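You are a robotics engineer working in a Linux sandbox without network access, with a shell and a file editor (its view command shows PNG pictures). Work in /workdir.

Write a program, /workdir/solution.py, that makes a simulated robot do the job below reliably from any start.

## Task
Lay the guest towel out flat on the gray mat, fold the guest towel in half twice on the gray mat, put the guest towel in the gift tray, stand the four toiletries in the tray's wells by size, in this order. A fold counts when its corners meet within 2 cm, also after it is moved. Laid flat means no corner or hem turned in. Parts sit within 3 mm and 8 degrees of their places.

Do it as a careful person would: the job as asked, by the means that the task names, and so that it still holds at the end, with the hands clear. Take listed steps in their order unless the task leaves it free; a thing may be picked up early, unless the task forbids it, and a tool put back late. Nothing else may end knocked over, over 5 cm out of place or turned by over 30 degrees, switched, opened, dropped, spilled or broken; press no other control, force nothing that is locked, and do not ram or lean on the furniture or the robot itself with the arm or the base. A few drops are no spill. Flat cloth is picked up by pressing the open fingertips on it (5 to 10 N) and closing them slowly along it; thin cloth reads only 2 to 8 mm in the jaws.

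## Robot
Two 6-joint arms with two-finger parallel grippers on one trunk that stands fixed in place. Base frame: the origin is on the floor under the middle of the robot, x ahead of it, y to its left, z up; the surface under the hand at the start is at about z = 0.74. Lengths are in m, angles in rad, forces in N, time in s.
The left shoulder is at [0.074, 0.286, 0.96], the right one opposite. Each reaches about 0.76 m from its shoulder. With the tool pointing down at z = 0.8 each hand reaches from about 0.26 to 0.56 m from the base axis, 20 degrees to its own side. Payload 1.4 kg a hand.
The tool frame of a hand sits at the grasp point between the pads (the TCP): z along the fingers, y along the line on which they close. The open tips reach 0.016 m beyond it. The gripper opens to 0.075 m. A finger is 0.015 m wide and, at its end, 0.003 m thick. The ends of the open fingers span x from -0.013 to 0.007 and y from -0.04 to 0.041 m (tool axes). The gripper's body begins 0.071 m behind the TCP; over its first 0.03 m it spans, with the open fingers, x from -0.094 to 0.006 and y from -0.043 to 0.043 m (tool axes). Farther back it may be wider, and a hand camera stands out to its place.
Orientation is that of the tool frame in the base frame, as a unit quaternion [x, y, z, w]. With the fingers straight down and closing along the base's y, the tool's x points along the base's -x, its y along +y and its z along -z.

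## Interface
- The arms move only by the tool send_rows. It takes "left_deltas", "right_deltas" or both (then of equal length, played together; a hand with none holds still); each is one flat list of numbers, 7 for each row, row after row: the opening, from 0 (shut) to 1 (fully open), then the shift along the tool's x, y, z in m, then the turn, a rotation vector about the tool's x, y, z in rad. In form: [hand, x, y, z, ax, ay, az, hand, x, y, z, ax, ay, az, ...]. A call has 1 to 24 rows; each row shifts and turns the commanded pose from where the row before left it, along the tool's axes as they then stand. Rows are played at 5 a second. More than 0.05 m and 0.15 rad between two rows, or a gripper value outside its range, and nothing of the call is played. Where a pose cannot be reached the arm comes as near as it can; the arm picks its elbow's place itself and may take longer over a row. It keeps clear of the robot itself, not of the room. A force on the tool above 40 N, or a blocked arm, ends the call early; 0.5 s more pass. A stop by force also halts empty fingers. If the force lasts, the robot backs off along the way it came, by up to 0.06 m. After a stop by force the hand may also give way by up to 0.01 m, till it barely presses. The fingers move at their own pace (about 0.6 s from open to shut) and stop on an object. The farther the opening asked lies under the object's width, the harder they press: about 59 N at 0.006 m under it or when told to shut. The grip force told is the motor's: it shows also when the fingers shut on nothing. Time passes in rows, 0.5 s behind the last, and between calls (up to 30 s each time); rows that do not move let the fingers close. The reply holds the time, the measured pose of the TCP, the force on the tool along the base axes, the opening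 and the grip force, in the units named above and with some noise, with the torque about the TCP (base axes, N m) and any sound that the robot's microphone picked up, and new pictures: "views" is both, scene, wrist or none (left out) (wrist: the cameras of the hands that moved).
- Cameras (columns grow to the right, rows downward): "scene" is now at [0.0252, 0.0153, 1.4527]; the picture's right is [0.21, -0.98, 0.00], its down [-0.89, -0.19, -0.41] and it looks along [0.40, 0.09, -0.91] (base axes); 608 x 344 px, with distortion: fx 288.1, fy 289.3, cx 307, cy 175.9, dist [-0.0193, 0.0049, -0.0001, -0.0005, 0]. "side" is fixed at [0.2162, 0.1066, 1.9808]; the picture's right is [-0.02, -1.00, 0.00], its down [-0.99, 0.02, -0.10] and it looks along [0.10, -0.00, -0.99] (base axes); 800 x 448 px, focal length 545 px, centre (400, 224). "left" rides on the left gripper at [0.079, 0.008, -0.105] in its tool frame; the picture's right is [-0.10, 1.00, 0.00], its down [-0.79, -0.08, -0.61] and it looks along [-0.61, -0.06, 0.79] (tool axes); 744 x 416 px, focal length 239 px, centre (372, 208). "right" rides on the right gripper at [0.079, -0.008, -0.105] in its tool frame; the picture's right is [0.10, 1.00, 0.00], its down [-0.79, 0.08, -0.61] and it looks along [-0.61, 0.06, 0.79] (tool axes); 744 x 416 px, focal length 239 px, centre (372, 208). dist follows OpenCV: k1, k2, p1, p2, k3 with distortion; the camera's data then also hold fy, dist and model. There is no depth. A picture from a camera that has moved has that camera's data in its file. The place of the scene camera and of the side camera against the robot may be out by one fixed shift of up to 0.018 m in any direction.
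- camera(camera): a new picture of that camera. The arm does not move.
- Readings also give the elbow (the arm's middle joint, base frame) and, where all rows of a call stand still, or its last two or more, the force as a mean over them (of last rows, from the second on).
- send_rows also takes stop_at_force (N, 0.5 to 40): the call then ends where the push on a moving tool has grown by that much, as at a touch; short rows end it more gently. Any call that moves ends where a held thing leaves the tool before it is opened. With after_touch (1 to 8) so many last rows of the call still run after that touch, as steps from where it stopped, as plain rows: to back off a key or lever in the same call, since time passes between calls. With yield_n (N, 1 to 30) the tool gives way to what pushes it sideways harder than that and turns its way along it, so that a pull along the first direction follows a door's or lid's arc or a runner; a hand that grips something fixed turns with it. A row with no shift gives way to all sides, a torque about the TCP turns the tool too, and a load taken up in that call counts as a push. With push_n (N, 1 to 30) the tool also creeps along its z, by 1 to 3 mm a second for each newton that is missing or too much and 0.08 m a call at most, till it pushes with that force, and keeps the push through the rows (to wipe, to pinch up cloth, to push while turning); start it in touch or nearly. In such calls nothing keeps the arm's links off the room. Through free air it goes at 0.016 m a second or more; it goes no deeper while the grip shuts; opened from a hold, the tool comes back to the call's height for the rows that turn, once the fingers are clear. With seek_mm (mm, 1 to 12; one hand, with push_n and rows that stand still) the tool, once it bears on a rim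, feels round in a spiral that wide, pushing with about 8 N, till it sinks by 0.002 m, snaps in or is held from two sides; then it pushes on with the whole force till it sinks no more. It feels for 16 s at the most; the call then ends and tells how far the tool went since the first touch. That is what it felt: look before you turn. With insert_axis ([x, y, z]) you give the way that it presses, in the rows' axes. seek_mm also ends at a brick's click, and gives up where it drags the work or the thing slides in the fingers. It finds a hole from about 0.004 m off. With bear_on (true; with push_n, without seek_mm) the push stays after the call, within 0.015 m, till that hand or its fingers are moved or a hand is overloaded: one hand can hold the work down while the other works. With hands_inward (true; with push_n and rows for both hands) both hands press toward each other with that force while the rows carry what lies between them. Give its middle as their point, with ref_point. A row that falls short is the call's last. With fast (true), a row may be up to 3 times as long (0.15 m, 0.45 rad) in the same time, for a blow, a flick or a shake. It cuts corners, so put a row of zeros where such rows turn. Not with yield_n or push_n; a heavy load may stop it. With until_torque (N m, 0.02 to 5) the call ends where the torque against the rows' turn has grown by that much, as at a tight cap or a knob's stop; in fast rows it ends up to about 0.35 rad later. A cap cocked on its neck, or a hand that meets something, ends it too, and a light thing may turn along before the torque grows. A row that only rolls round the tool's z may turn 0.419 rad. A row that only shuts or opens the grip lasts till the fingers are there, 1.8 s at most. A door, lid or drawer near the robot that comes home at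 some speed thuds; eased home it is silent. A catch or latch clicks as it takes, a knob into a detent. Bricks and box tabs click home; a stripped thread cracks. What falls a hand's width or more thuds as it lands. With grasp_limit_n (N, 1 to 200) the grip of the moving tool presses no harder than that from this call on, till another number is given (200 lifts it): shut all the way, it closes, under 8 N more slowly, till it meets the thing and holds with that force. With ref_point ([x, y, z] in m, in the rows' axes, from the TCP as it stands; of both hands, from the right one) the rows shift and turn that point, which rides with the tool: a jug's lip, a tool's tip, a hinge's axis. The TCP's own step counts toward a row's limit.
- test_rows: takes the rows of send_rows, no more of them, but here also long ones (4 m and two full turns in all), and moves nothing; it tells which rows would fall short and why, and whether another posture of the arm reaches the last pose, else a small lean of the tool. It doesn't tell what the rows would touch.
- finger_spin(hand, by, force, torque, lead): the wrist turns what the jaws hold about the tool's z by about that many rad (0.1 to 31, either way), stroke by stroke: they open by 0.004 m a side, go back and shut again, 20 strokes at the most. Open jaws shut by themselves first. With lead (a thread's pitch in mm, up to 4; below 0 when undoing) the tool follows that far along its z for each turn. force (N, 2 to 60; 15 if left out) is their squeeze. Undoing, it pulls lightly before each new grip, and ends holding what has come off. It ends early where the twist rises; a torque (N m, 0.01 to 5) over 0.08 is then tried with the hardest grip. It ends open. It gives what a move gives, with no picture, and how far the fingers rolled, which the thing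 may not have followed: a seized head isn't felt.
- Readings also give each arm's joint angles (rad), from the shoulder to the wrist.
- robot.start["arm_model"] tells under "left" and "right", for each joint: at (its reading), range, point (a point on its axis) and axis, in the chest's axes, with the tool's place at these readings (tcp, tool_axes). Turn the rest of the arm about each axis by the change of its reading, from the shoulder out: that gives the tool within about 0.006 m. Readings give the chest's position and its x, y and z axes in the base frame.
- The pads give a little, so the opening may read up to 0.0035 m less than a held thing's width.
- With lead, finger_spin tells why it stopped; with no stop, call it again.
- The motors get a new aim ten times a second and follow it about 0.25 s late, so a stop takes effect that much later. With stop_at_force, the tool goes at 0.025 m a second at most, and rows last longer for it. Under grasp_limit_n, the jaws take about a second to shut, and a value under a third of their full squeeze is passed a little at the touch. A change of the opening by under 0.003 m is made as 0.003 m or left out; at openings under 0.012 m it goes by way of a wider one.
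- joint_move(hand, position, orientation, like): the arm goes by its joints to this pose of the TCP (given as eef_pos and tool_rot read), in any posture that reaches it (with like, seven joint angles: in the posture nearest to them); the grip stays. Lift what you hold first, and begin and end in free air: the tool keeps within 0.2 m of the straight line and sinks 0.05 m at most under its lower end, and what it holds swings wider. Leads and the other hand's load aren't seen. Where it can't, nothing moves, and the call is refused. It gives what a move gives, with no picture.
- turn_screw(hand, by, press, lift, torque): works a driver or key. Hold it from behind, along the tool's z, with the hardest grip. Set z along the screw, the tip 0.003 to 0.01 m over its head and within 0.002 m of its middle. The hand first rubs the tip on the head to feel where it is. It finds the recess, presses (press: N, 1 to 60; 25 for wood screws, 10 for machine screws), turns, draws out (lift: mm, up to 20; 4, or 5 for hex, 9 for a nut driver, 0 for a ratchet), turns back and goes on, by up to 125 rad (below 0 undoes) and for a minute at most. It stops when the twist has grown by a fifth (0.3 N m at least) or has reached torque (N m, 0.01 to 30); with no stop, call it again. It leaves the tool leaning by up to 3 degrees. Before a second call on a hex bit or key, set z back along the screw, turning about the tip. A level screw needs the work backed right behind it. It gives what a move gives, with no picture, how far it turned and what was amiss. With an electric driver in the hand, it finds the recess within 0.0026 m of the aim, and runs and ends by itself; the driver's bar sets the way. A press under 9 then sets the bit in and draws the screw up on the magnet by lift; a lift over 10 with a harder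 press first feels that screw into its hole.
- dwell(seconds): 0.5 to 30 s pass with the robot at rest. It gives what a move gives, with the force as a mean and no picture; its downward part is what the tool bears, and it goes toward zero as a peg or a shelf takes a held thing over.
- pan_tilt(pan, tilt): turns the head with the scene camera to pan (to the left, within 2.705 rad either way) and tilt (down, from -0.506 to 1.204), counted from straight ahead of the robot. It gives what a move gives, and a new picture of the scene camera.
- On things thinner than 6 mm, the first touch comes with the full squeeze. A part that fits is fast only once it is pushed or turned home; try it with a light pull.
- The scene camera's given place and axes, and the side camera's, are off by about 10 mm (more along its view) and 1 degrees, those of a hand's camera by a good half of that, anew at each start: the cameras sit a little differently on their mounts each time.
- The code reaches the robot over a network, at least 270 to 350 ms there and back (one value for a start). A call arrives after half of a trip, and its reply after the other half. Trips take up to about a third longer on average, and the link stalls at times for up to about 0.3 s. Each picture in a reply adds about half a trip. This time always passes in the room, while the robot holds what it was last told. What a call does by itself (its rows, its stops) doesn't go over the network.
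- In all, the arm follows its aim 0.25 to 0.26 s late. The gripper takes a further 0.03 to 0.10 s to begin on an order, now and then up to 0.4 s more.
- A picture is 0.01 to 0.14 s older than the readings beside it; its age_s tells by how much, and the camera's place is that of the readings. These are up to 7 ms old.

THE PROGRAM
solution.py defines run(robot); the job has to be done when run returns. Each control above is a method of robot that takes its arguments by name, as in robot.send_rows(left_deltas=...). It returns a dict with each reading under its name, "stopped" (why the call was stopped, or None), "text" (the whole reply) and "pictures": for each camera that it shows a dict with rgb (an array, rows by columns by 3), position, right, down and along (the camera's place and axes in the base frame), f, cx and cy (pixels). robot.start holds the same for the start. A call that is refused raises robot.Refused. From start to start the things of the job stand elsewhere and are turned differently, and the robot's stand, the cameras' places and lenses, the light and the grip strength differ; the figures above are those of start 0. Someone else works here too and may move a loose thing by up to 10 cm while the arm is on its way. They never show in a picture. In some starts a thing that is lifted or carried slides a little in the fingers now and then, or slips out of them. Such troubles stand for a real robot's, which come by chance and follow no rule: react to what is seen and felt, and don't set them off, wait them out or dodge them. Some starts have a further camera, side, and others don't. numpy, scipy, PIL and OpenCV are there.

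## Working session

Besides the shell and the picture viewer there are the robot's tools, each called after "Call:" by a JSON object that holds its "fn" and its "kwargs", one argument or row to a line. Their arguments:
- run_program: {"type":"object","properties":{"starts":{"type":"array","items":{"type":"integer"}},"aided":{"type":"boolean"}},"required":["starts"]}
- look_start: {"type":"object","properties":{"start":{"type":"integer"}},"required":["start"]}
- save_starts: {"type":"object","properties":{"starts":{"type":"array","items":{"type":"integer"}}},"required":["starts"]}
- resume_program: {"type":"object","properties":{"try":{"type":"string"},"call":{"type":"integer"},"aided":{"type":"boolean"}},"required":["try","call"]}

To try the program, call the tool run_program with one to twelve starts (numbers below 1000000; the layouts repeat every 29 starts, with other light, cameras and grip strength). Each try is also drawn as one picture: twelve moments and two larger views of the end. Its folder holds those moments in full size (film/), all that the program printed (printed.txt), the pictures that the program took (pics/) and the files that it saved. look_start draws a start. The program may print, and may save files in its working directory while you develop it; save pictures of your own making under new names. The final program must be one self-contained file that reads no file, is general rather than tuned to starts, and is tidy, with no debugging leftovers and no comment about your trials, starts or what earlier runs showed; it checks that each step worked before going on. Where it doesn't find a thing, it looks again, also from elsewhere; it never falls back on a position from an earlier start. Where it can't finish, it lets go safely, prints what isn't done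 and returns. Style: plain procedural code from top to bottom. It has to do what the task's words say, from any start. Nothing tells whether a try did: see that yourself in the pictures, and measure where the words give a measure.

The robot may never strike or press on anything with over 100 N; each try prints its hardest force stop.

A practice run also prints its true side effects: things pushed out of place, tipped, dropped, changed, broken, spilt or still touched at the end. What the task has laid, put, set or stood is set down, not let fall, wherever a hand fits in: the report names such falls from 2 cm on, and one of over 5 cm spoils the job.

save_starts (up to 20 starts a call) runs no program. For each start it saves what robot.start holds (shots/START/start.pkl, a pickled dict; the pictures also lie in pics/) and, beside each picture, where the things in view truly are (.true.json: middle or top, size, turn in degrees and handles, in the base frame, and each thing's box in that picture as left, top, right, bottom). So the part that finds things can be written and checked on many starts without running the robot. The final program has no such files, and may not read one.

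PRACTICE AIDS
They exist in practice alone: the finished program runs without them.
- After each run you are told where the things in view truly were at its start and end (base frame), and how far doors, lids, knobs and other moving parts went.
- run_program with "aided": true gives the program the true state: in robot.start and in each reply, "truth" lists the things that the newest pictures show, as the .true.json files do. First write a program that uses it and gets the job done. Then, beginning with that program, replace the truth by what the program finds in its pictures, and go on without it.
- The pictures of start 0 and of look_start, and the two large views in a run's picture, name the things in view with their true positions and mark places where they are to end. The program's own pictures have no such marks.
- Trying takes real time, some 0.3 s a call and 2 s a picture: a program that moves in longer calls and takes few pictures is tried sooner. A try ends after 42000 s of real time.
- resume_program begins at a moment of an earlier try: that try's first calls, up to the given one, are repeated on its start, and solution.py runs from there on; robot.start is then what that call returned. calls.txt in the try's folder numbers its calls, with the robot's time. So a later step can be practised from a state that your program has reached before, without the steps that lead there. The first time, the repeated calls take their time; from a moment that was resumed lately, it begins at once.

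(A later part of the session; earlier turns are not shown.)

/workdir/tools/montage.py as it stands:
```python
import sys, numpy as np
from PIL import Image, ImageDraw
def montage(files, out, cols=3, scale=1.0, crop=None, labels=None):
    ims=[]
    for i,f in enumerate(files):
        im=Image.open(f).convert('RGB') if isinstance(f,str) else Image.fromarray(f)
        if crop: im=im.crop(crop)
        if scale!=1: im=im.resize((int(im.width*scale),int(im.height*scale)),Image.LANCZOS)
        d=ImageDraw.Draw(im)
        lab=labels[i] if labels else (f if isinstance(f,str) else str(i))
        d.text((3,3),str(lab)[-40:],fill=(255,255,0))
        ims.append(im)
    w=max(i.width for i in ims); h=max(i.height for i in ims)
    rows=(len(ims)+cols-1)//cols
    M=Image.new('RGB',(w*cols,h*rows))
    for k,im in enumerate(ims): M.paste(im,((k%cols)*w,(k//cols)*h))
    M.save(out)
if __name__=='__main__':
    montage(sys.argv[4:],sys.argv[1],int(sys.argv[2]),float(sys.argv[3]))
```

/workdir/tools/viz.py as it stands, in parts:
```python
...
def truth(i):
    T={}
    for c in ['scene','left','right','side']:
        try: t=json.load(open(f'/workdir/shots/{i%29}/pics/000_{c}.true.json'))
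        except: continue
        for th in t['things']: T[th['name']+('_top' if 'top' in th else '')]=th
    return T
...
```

View /workdir/runs/005_start0/film.png

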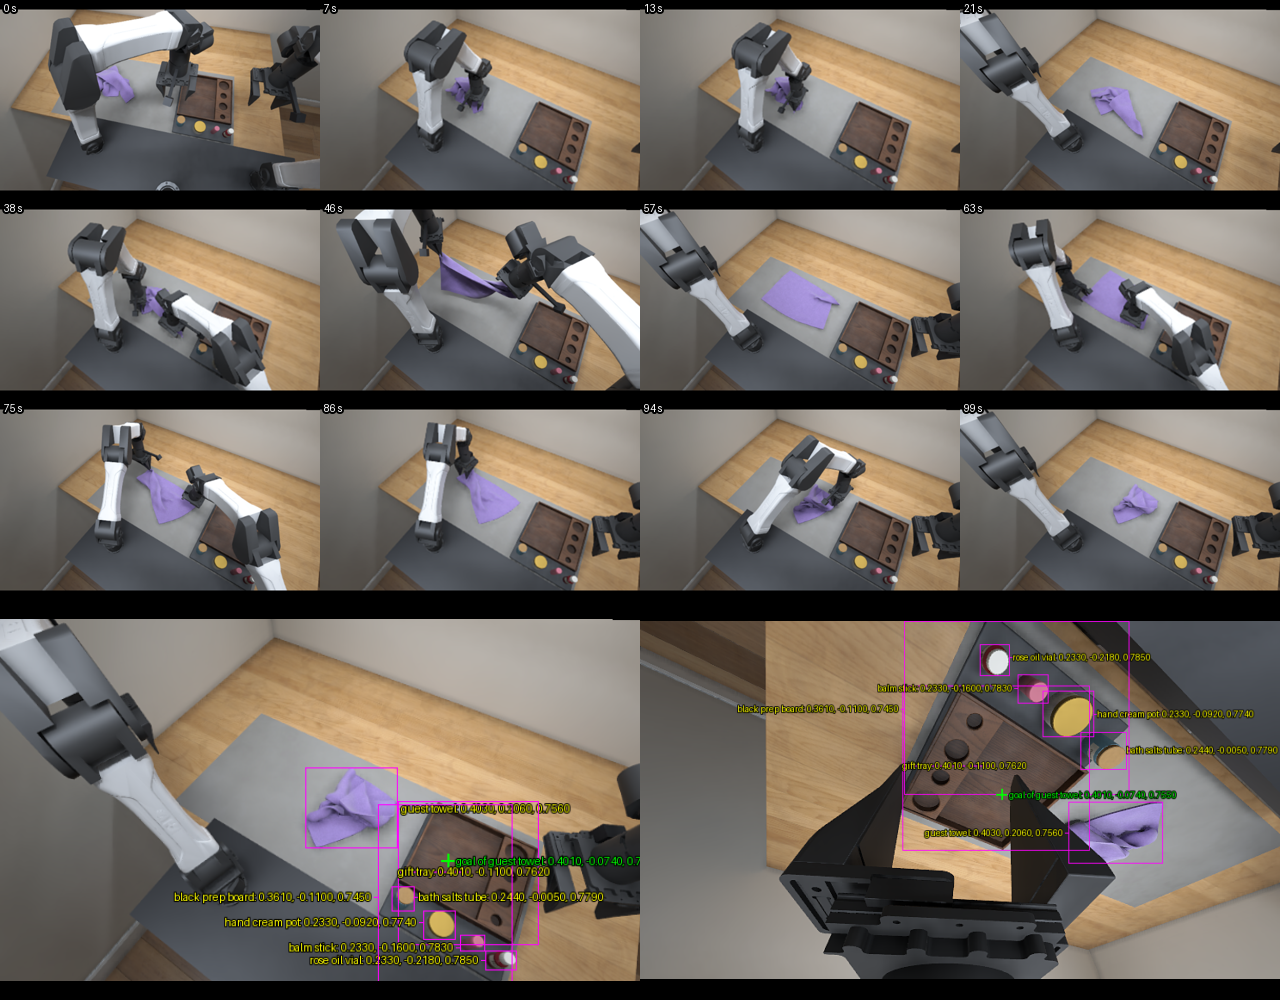

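```bash
cd /workdir; grep -v '^  #' runs/005_start0/log.txt; grep '^  #' runs/005_start0/log.txt | cut -c1-260 | head -50; ls runs/005_start0/film
```

```text
[0] start TOWEL [[0.353, 0.488, 0.743], [0.325, 0.331, 0.743], [0.294, 0.279, 0.743], [0.407, 0.476, 0.787]] open 0.31 top 0.799 edges [0.159 0.061 0.231 0.071] diag [0.217 0.172]
[3] mount [True, True] {'left': array([-0.0022, -0.0014, -0.0004]), 'right': array([-0.0044,  0.    , -0.0006])}
[3] variant 0
[6] servo left [0.294 0.279] -> [0.2932 0.283 ]
[14] held {'left': 0.0042}
[21] C moved TOWEL [[0.351, 0.474, 0.743], [0.254, 0.329, 0.743], [0.256, 0.088, 0.751], [0.32, 0.324, 0.761]] open 0.43 top 0.778 edges [0.174 0.241 0.245 0.154] diag [0.398 0.069]
[24] servo left [0.254 0.329] -> [0.2536 0.3305]
[24] servo right [0.256 0.088] -> [0.2573 0.0941]
[42] held {'left': 0.0027, 'right': 0.0027}
[46] hung TOWEL [[0.291, 0.466, 0.829], [0.316, 0.427, 1.042], [0.324, 0.1, 1.005], [0.356, 0.31, 0.959]] open 0.23 top 1.042 edges [0.218 0.329 0.217 0.213] diag [0.407 0.149]
[51] laid TOWEL [[0.276, 0.482, 0.743], [0.454, 0.43, 0.774], [0.453, 0.092, 0.742], [0.297, 0.106, 0.746]] open 0.76 top 0.774 edges [0.188 0.34  0.157 0.377] diag [0.428 0.361]
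[57] released TOWEL [[0.277, 0.482, 0.743], [0.535, 0.458, 0.743], [0.46, 0.094, 0.755], [0.296, 0.107, 0.747]] open 0.89 top 0.767 edges [0.259 0.372 0.165 0.376] diag [0.429 0.425]
[60] servo left [0.277 0.482] -> [0.2742 0.482 ]
[60] servo right [0.296 0.107] -> [0.2959 0.1129]
[71] held {'left': 0.0036, 'right': 0.0}
[75] folded TOWEL [[0.52, 0.467, 0.771], [0.538, 0.471, 0.743], [0.481, 0.098, 0.743], [0.26, 0.224, 0.746]] open 0.64 top 0.775 edges [0.034 0.377 0.254 0.357] diag [0.372 0.372]
[80] fold1 TOWEL [[0.543, 0.462, 0.773], [0.538, 0.471, 0.743], [0.481, 0.098, 0.743], [0.259, 0.224, 0.747]] open 0.64 top 0.775 edges [0.032 0.377 0.255 0.371] diag [0.37  0.373]
[83] servo left [0.4705 0.464 ] -> [0.4705 0.464 ]
[90] held {'left': 0.0039}
[94] folded TOWEL [[0.453, 0.104, 0.748], [0.385, 0.227, 0.812], [0.482, 0.11, 0.743], [0.258, 0.229, 0.748]] open 0.33 top 0.812 edges [0.154 0.167 0.254 0.232] diag [0.03  0.142]
[98] fold2 TOWEL [[0.453, 0.104, 0.749], [0.376, 0.233, 0.802], [0.482, 0.11, 0.743], [0.257, 0.229, 0.748]] open 0.34 top 0.802 edges [0.159 0.173 0.255 0.232] diag [0.03  0.131]
  #1 t=1.4 real=6 pan_tilt {'pan': 0.55, 'tilt': 1.05}  ['001_scene.png']
  #2 t=3.4 real=13 send_rows {'left_deltas': 4, 'right_deltas': 4, 'fast': True, 'views': 'wrist'} l [0.3975, 0.3009, 0.9781] F[0.3, -0.6, -0.6] w0.075 g0.0 r [0.3565, -0.3312, 0.978] F[3.8, 0.8, 1.6] w0.075 g0.0  ['002_left.png', '002_right.png']
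  #3 t=5.8 real=21 send_rows {'left_deltas': 6, 'fast': True, 'views': 'wrist'} l [0.2984, 0.2799, 0.8119] F[0.4, 0.9, 2.2] w0.075 g0.2  ['003_left.png']
  #4 t=7.2 real=25 send_rows {'left_deltas': 2} l [0.3098, 0.2847, 0.783] F[-4.9, -0.1, 2.0] w0.0405 g0.1  []
  #5 t=9.4 real=42 send_rows {'stop_at_force': 4, 'left_deltas': 1} l [0.3121, 0.2855, 0.7603] F[-0.5, -0.2, -0.9] w0.0405 g0.0 stopped in row 1 (left hand): the force on the tool changed by as much []
  #6 t=12.6 real=89 send_rows {'push_n': 6, 'left_deltas': 7} l [0.3113, 0.2849, 0.7585] F[0.2, 0.2, 10.8] w0.0042 g55.3  []
  #7 t=13.9 real=109 send_rows {'left_deltas': 2, 'views': 'wrist'} l [0.3158, 0.2854, 0.7828] F[0.6, 0.1, -4.5] w0.0042 g54.8  ['009_left.png']
  #8 t=16.9 real=154 send_rows {'left_deltas': 10, 'views': 'wrist'} l [0.2672, 0.1036, 0.7658] F[-3.1, 3.5, 1.6] w0.0041 g54.8  ['010_left.png']
  #9 t=18.7 real=176 send_rows {'left_deltas': 3, 'views': 'wrist'} l [0.2782, 0.0943, 0.8334] F[0.5, -0.3, -3.4] w0.0301 g0.1  ['011_left.png']
  #10 t=21.1 real=184 send_rows {'left_deltas': 7, 'fast': True, 'views': 'scene'} l [0.1533, 0.5842, 0.9728] F[-0.6, -1.4, -1.8] w0.075 g0.0  ['013_scene.png']
  #11 t=24.2 real=195 send_rows {'left_deltas': 11, 'right_deltas': 11, 'fast': True, 'views': 'wrist'} l [0.2583, 0.332, 0.8109] F[0.1, 0.2, 3.1] w0.075 g0.1 r [0.2549, 0.0927, 0.8135] F[0.2, 0.2, 2.4] w0.075 g0.3  ['014_left.png', '014_right.png']
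  #12 t=25.9 real=200 send_rows {'left_deltas': 2, 'right_deltas': 2} l [0.2681, 0.3411, 0.7805] F[-3.5, -1.4, 2.3] w0.04 g0.1 r [0.261, 0.1154, 0.7825] F[-4.6, -10.8, 0.0] w0.0402 g0.1  []
  #13 t=28.1 real=216 send_rows {'stop_at_force': 4, 'left_deltas': 1} l [0.2717, 0.3412, 0.7584] F[2.8, 1.8, -0.5] w0.04 g0.1 stopped in row 1 (left hand): the force on the tool changed by as much []
  #14 t=29.9 real=238 send_rows {'stop_at_force': 4, 'right_deltas': 1} r [0.2605, 0.1144, 0.7682] F[-1.5, -1.1, -2.0] w0.0402 g0.0 stopped in row 1 (right hand): the force on the tool changed by as muc []
  #15 t=37.8 real=338 send_rows {'push_n': 6, 'left_deltas': 7} l [0.271, 0.3378, 0.7572] F[1.1, 0.6, 9.6] w0.0077 g9.7  []
  #16 t=40.8 real=380 send_rows {'push_n': 6, 'right_deltas': 7} r [0.2618, 0.1137, 0.762] F[4.7, 6.6, 9.5] w0.0027 g59.0  []
  #17 t=42.5 real=403 send_rows {'left_deltas': 2, 'right_deltas': 2, 'views': 'wrist'} l [0.2722, 0.3405, 0.7841] F[2.6, 1.2, -2.6] w0.0027 g56.9 r [0.2623, 0.1142, 0.7826] F[2.5, 4.4, -3.4] w0.0027 g58.7  ['022_left.png', '022_right.png']
  #18 t=45.9 real=438 send_rows {'left_deltas': 11, 'right_deltas': 11, 'views': 'both'} l [0.3295, 0.4401, 1.0409] F[-1.1, -1.9, -1.1] w0.0027 g57.1 r [0.3229, 0.1078, 1.0336] F[6.5, 9.7, 4.3] w0.0027 g58.6  ['023_left.png', '023_right.png', '023_scene.png']
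  #19 t=51.1 real=489 send_rows {'left_deltas': 19, 'right_deltas': 19, 'views': 'both'} l [0.4664, 0.4392, 0.7696] F[-7.9, -2.9, 1.8] w0.0027 g57.1 r [0.4539, 0.1065, 0.7641] F[-8.6, -7.9, 4.0] w0.0027 g58.7  ['024_left.png', '024_right.png', '024_scene.png']
  #20 t=54.0 real=512 send_rows {'left_deltas': 3, 'right_deltas': 3, 'views': 'wrist'} l [0.4716, 0.441, 0.832] F[1.3, -0.2, -2.3] w0.0297 g0.1 r [0.456, 0.108, 0.8266] F[0.5, 1.2, -2.8] w0.0295 g0.1  ['025_left.png', '025_right.png']
  #21 t=56.7 real=520 send_rows {'left_deltas': 7, 'right_deltas': 7, 'fast': True, 'views': 'scene'} l [0.1563, 0.5853, 0.9764] F[-2.3, -6.4, -2.4] w0.075 g0.1 r [0.2996, -0.2227, 0.969] F[3.1, -1.0, 0.0] w0.075 g0.0  ['026_scene.png']
  #22 t=59.5 real=527 send_rows {'left_deltas': 9, 'right_deltas': 9, 'fast': True, 'views': 'wrist'} l [0.284, 0.451, 0.809] F[-1.5, -0.3, 2.9] w0.075 g0.0 r [0.3031, 0.1071, 0.8067] F[-1.0, 1.1, 1.0] w0.075 g0.1  ['027_left.png', '027_right.png']
  #23 t=61.0 real=529 send_rows {'left_deltas': 2, 'right_deltas': 2} l [0.2802, 0.4636, 0.7785] F[-1.7, -3.1, 1.6] w0.0395 g0.0 r [0.3059, 0.1323, 0.7744] F[-4.5, -11.1, 0.7] w0.0402 g0.1  []
  #24 t=63.2 real=537 send_rows {'stop_at_force': 4, 'left_deltas': 1} l [0.2827, 0.4651, 0.7578] F[-1.7, -1.9, 0.5] w0.0395 g0.1 stopped in row 1 (left hand): the force on the tool changed by as much []
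  #25 t=64.4 real=543 send_rows {'stop_at_force': 4, 'right_deltas': 1} r [0.3065, 0.1332, 0.7757] F[-4.0, -8.6, -0.4] w0.0402 g0.0 stopped in row 1 (right hand): the force on the tool changed by as muc []
  #26 t=67.5 real=558 send_rows {'push_n': 6, 'left_deltas': 7} l [0.2879, 0.463, 0.7569] F[-1.8, -1.0, 9.3] w0.0038 g57.6  []
  #27 t=69.7 real=573 send_rows {'push_n': 6, 'right_deltas': 7} r [0.3054, 0.1321, 0.7677] F[-5.7, -11.9, 1.4] w0.0 g40.7  []
  #28 t=71.1 real=583 send_rows {'left_deltas': 2, 'right_deltas': 2, 'views': 'wrist'} l [0.2849, 0.4657, 0.7818] F[-0.5, 0.7, -3.7] w0.0036 g57.3 r [0.3064, 0.1321, 0.7913] F[0.4, -1.6, -2.9] w0.0 g40.5  ['035_left.png', '035_right.png']
  #29 t=74.8 real=608 send_rows {'left_deltas': 13, 'right_deltas': 13, 'views': 'both'} l [0.5197, 0.4487, 0.7778] F[-9.5, -3.5, 1.4] w0.0036 g57.1 r [0.4403, 0.1043, 0.7797] F[-9.7, -9.7, 1.3] w0.0 g39.7  ['036_left.png', '036_right.png', '036_scene.png']
  #30 t=77.3 real=624 send_rows {'left_deltas': 3, 'right_deltas': 3, 'views': 'wrist'} l [0.5225, 0.4508, 0.8431] F[0.9, 0.5, -2.3] w0.0297 g0.0 r [0.4401, 0.1057, 0.8432] F[0.0, 0.3, -2.7] w0.03 g0.0  ['037_left.png', '037_right.png']
  #31 t=80.0 real=631 send_rows {'left_deltas': 8, 'right_deltas': 8, 'fast': True, 'views': 'scene'} l [0.1488, 0.5889, 0.9736] F[-2.5, -5.6, -1.7] w0.0748 g0.1 r [0.3055, -0.224, 0.9703] F[1.4, 0.5, -2.1] w0.075 g0.1  ['038_scene.png']
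  #32 t=82.8 real=640 send_rows {'left_deltas': 9, 'fast': True, 'views': 'wrist'} l [0.4496, 0.4621, 0.8095] F[1.0, 0.6, 2.2] w0.0748 g0.1  ['039_left.png']
  #33 t=84.2 real=644 send_rows {'left_deltas': 2} l [0.4616, 0.46, 0.777] F[-9.5, -2.6, 1.5] w0.0501 g0.1  []
  #34 t=85.7 real=652 send_rows {'stop_at_force': 4, 'left_deltas': 1} l [0.4645, 0.46, 0.7687] F[-1.1, -0.3, -2.4] w0.0501 g0.2 stopped in row 1 (left hand): the force on the tool changed by as much []
  #35 t=88.3 real=673 send_rows {'push_n': 6, 'left_deltas': 7} l [0.4645, 0.4594, 0.7628] F[-7.2, -1.9, 10.5] w0.0039 g58.8  []
  #36 t=89.8 real=687 send_rows {'left_deltas': 2, 'views': 'wrist'} l [0.4648, 0.4601, 0.7822] F[7.6, 3.6, -3.3] w0.0039 g58.8  ['044_left.png']
  #37 t=94.0 real=722 send_rows {'left_deltas': 16, 'views': 'both'} l [0.4208, 0.1134, 0.7898] F[-4.6, 2.8, 1.3] w0.0039 g59.2  ['045_left.png', '045_scene.png']
  #38 t=95.9 real=737 send_rows {'left_deltas': 3, 'views': 'wrist'} l [0.4305, 0.1102, 0.8528] F[1.7, 0.5, -2.2] w0.03 g0.1  ['046_left.png']
  #39 t=98.3 real=744 send_rows {'left_deltas': 7, 'fast': True, 'views': 'scene'} l [0.1551, 0.5901, 0.9746] F[-3.6, -1.7, -0.3] w0.0748 g0.1  ['047_scene.png']
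00_0s.png
01_7s.png
02_13s.png
03_21s.png
04_38s.png
05_46s.png
06_57s.png
07_63s.png
08_75s.png
09_86s.png
10_94s.png
11_99s.png
```

```bash
cd /workdir; cat tmp/lay.py; python - <<'E'
import sys; sys.path.insert(0,'tools')
import viz,numpy as np
for i in range(29):
    T=viz.truth(i)
    m=T['gray mat_top']['top'];b=T['black prep board'];t=T['gift tray']
    print(i,'mat',m[:2],'board',np.round(np.array(b['centre'][:2])-m[:2],3),b['yaw'],'tray',np.round(np.array(t['centre'][:2])-m[:2],3),t['yaw'],[(np.round(np.array(T[k]['centre'][:2])-m[:2],2).tolist(),T[k]['centre'][2]) for k in ['hand cream pot','bath salts tube','rose oil vial','balm stick'] if k in T])
E
```

```text
import sys; sys.path.insert(0,'tools')
from viz import *
import cv2
S=330
M=np.full((5*260,6*330,3),255,np.uint8)
for i in range(29):
    T=truth(i); m=T['gray mat_top']['top']; b=T['black prep board']['centre']; t=T['gift tray']; 
    tr=rect(t['centre'],t['size'],t['yaw'],0)
    nr=np.array([m[0]-0.195+0.015, max(b[1]+0.135,tr[:,1].max())+0.02])
    print(i,'mat',m[:2],'board',b[:2],'tray',t['centre'][:2],t['yaw'],'NR',nr.round(3),'r near %.3f far %.3f'%(np.linalg.norm(nr-[0.06,-0.3]),np.linalg.norm(nr+[0.258,0]-[0.06,-0.3])))
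    ox,oy=(i%6)*330,(i//6)*260
    def px(P): P=np.atleast_2d(P); return np.c_[ox+(0.8-P[:,1])*260,oy+(0.85-P[:,0])*260].astype(np.int32)
    cv2.polylines(M,[px(rect(m,[0.89,0.39],-90,0))],True,(120,120,120))
    cv2.polylines(M,[px(rect(b,[0.27,0.33],-90,0))],True,(0,0,0))
    cv2.polylines(M,[px(tr)],True,(160,80,0))
    c=T['gift tray_top']; cv2.polylines(M,[px(rect(c['top'],c['size'],c['yaw'],0))],True,(220,160,80))
    for k,col in [('hand cream pot',(200,170,0)),('bath salts tube',(0,150,150)),('rose oil vial',(150,0,0)),('balm stick',(255,100,180))]:
        cv2.circle(M,tuple(px(T[k]['centre'])[0]),int(min(T[k]['size'][:2])*130),col,-1)
    for s in (1,-1):
        cv2.circle(M,tuple(px([0.06,0.3*s])[0]),4,(0,0,255),-1)
    a=np.linspace(0,1.57,30)
    for r in (0.49,0.61): cv2.polylines(M,[px(np.c_[0.06+r*np.cos(a),-0.3+r*np.sin(a)])],False,(0,200,0))
    cv2.polylines(M,[px(rect(nr+[0.129,0.188],[0.376,0.258],-90,0))],True,(150,0,255))
    cv2.putText(M,str(i),(ox+5,oy+25),0,0.7,(0,0,0),2)
Image.fromarray(M).save('tmp/m.png')
0 mat [0.371, 0.19] board [-0.01 -0.3 ] -90.0 tray [ 0.03 -0.3 ] -90.0 [([-0.14, -0.28], 0.774), ([-0.13, -0.2], 0.779), ([-0.14, -0.41], 0.785), ([-0.14, -0.35], 0.783)]
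1 mat [0.371, 0.19] board [-0.01 -0.3 ] -90.0 tray [ 0.03  -0.178] -90.0 [([-0.04, -0.45], 0.771), ([-0.14, -0.2], 0.779), ([-0.12, -0.4], 0.785), ([-0.14, -0.35], 0.783)]
2 mat [0.421, 0.24] board [-0.008 -0.273] -93.0 tray [ 0.032 -0.275] -93.0 [([-0.14, -0.25], 0.774), ([-0.13, -0.17], 0.779), ([-0.15, -0.4], 0.785), ([-0.15, -0.3], 0.783)]
3 mat [0.421, 0.24] board [-0.007 -0.284] -87.0 tray [ 0.033 -0.282] -87.0 [([-0.14, -0.27], 0.774), ([-0.14, -0.19], 0.779), ([-0.13, -0.4], 0.785), ([-0.12, -0.36], 0.783)]
4 mat [0.371, 0.24] board [-0.01 -0.3 ] -90.0 tray [ 0.054 -0.245] 2.0 [([-0.04, -0.42], 0.774), ([-0.14, -0.2], 0.779), ([-0.14, -0.43], 0.785), ([-0.14, -0.35], 0.783)]
5 mat [0.421, 0.29] board [-0.014 -0.295] -90.0 tray [ 0.026 -0.295] -90.0 [([-0.14, -0.28], 0.774), ([-0.14, -0.2], 0.779), ([-0.14, -0.4], 0.785), ([-0.14, -0.35], 0.783)]
6 mat [0.471, 0.24] board [-0.01 -0.3 ] -90.0 tray [ 0.03 -0.3 ] -90.0 [([-0.14, -0.28], 0.774), ([-0.14, -0.2], 0.779), ([-0.14, -0.43], 0.785), ([-0.14, -0.35], 0.783)]
7 mat [0.371, 0.19] board [-0.01 -0.3 ] -90.0 tray [ 0.03 -0.3 ] -90.0 [([-0.14, -0.28], 0.774), ([-0.14, -0.2], 0.779), ([-0.14, -0.41], 0.785), ([-0.14, -0.35], 0.783)]
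8 mat [0.371, 0.29] board [-0.01 -0.3 ] -90.0 tray [ 0.03 -0.3 ] -90.0 [([-0.14, -0.28], 0.774), ([-0.14, -0.2], 0.779), ([-0.14, -0.41], 0.785), ([-0.14, -0.35], 0.783)]
9 mat [0.371, 0.19] board [-0.01 -0.3 ] -90.0 tray [ 0.03 -0.3 ] -90.0 [([-0.14, -0.28], 0.774), ([-0.14, -0.2], 0.779), ([-0.14, -0.41], 0.785), ([-0.12, -0.36], 0.783)]
10 mat [0.371, 0.24] board [ 0.012 -0.254] -89.0 tray [ 0.098 -0.169] 178.0 [([-0.12, -0.24], 0.774), ([-0.01, -0.36], 0.779), ([-0.11, -0.36], 0.785), ([-0.09, -0.18], 0.783)]
11 mat [0.471, 0.24] board [-0.01 -0.3 ] -90.0 tray [ 0.03 -0.3 ] -90.0 [([-0.14, -0.28], 0.774), ([-0.13, -0.17], 0.779), ([-0.14, -0.41], 0.785), ([-0.14, -0.33], 0.783)]
12 mat [0.321, 0.19] board [ 0.018 -0.264] -90.0 tray [ 0.08  -0.186] -83.0 [([-0.11, -0.25], 0.774), ([-0.11, -0.17], 0.779), ([-0.11, -0.37], 0.785), ([-0.03, -0.39], 0.783)]
13 mat [0.371, 0.24] board [-0.01 -0.3 ] -90.0 tray [ 0.03 -0.3 ] -90.0 [([-0.14, -0.28], 0.774), ([-0.14, -0.2], 0.779), ([-0.13, -0.47], 0.754), ([-0.13, -0.34], 0.783)]
14 mat [0.421, 0.29] board [-0.01 -0.3 ] -90.0 tray [ 0.03 -0.3 ] -90.0 [([-0.13, -0.27], 0.774), ([-0.14, -0.2], 0.779), ([-0.12, -0.42], 0.785), ([-0.12, -0.35], 0.783)]
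15 mat [0.471, 0.34] board [-0.01 -0.3 ] -90.0 tray [ 0.03 -0.3 ] -90.0 [([-0.14, -0.28], 0.774), ([-0.14, -0.2], 0.779), ([-0.14, -0.41], 0.785), ([-0.14, -0.36], 0.783)]
16 mat [0.421, 0.14] board [-0.014 -0.293] -88.0 tray [ 0.069 -0.241] -178.0 [([-0.14, -0.28], 0.774), ([-0.14, -0.2], 0.779), ([-0.08, -0.42], 0.785), ([-0.03, -0.4], 0.783)]
17 mat [0.471, 0.24] board [-0.017 -0.298] -90.0 tray [ 0.023 -0.298] -90.0 [([-0.14, -0.28], 0.774), ([-0.14, -0.2], 0.779), ([-0.13, -0.41], 0.785), ([-0.14, -0.35], 0.783)]
18 mat [0.471, 0.24] board [-0.019 -0.297] -90.0 tray [ 0.035 -0.197] -173.0 [([-0.15, -0.28], 0.774), ([-0.15, -0.2], 0.779), ([-0.15, -0.41], 0.785), ([-0.15, -0.35], 0.783)]
19 mat [0.471, 0.24] board [-0.017 -0.282] -89.0 tray [ 0.023 -0.281] -89.0 [([-0.14, -0.27], 0.774), ([-0.15, -0.19], 0.779), ([-0.14, -0.39], 0.785), ([-0.14, -0.32], 0.783)]
20 mat [0.471, 0.24] board [-0.01 -0.3 ] -90.0 tray [ 0.03 -0.3 ] -90.0 [([-0.14, -0.28], 0.774), ([-0.14, -0.2], 0.779), ([-0.14, -0.48], 0.754), ([-0.14, -0.35], 0.783)]
21 mat [0.471, 0.24] board [-0.01 -0.3 ] -90.0 tray [ 0.046 -0.203] -103.0 [([-0.06, -0.45], 0.77), ([-0.14, -0.2], 0.779), ([-0.14, -0.41], 0.785), ([-0.14, -0.35], 0.783)]
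22 mat [0.421, 0.14] board [-0.003 -0.294] -89.0 tray [ 0.11  -0.225] -90.0 [([-0.13, -0.28], 0.774), ([-0.13, -0.18], 0.779), ([-0.13, -0.4], 0.785), ([-0.13, -0.35], 0.783)]
23 mat [0.371, 0.24] board [-0.01 -0.3 ] -90.0 tray [ 0.03 -0.3 ] -90.0 [([-0.14, -0.28], 0.774), ([-0.14, -0.2], 0.779), ([-0.14, -0.41], 0.785), ([-0.12, -0.36], 0.783)]
24 mat [0.421, 0.34] board [-0.014 -0.288] -90.0 tray [ 0.026 -0.287] -90.0 [([-0.14, -0.27], 0.774), ([-0.14, -0.19], 0.779), ([-0.14, -0.4], 0.785), ([-0.12, -0.36], 0.783)]
25 mat [0.371, 0.24] board [-0.01 -0.3 ] -90.0 tray [ 0.083 -0.208] -155.0 [([-0.14, -0.28], 0.774), ([-0.14, -0.2], 0.779), ([-0.04, -0.47], 0.755), ([-0.08, -0.47], 0.751)]
26 mat [0.421, 0.24] board [-0.01 -0.3 ] -90.0 tray [ 0.03 -0.3 ] -90.0 [([-0.14, -0.28], 0.774), ([-0.12, -0.17], 0.779), ([-0.14, -0.41], 0.785), ([-0.14, -0.35], 0.783)]
27 mat [0.421, 0.29] board [-0.01 -0.3 ] -90.0 tray [ 0.03 -0.3 ] -90.0 [([-0.14, -0.28], 0.774), ([-0.14, -0.2], 0.779), ([-0.14, -0.41], 0.785), ([-0.12, -0.36], 0.783)]
28 mat [0.371, 0.24] board [-0.002 -0.283] -92.0 tray [ 0.08 -0.21] 168.0 [([-0.06, -0.4], 0.774), ([-0.12, -0.19], 0.779), ([0.01, -0.41], 0.785), ([-0.12, -0.41], 0.783)]
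```

```bash
cd /workdir; python tools/montage.py tmp/m.png 3 0.62 runs/005_start0/pics/{027_left,035_left,036_left,037_left,038_scene,039_left,044_left,045_left,046_left}.png
```

```text
(no output)
```

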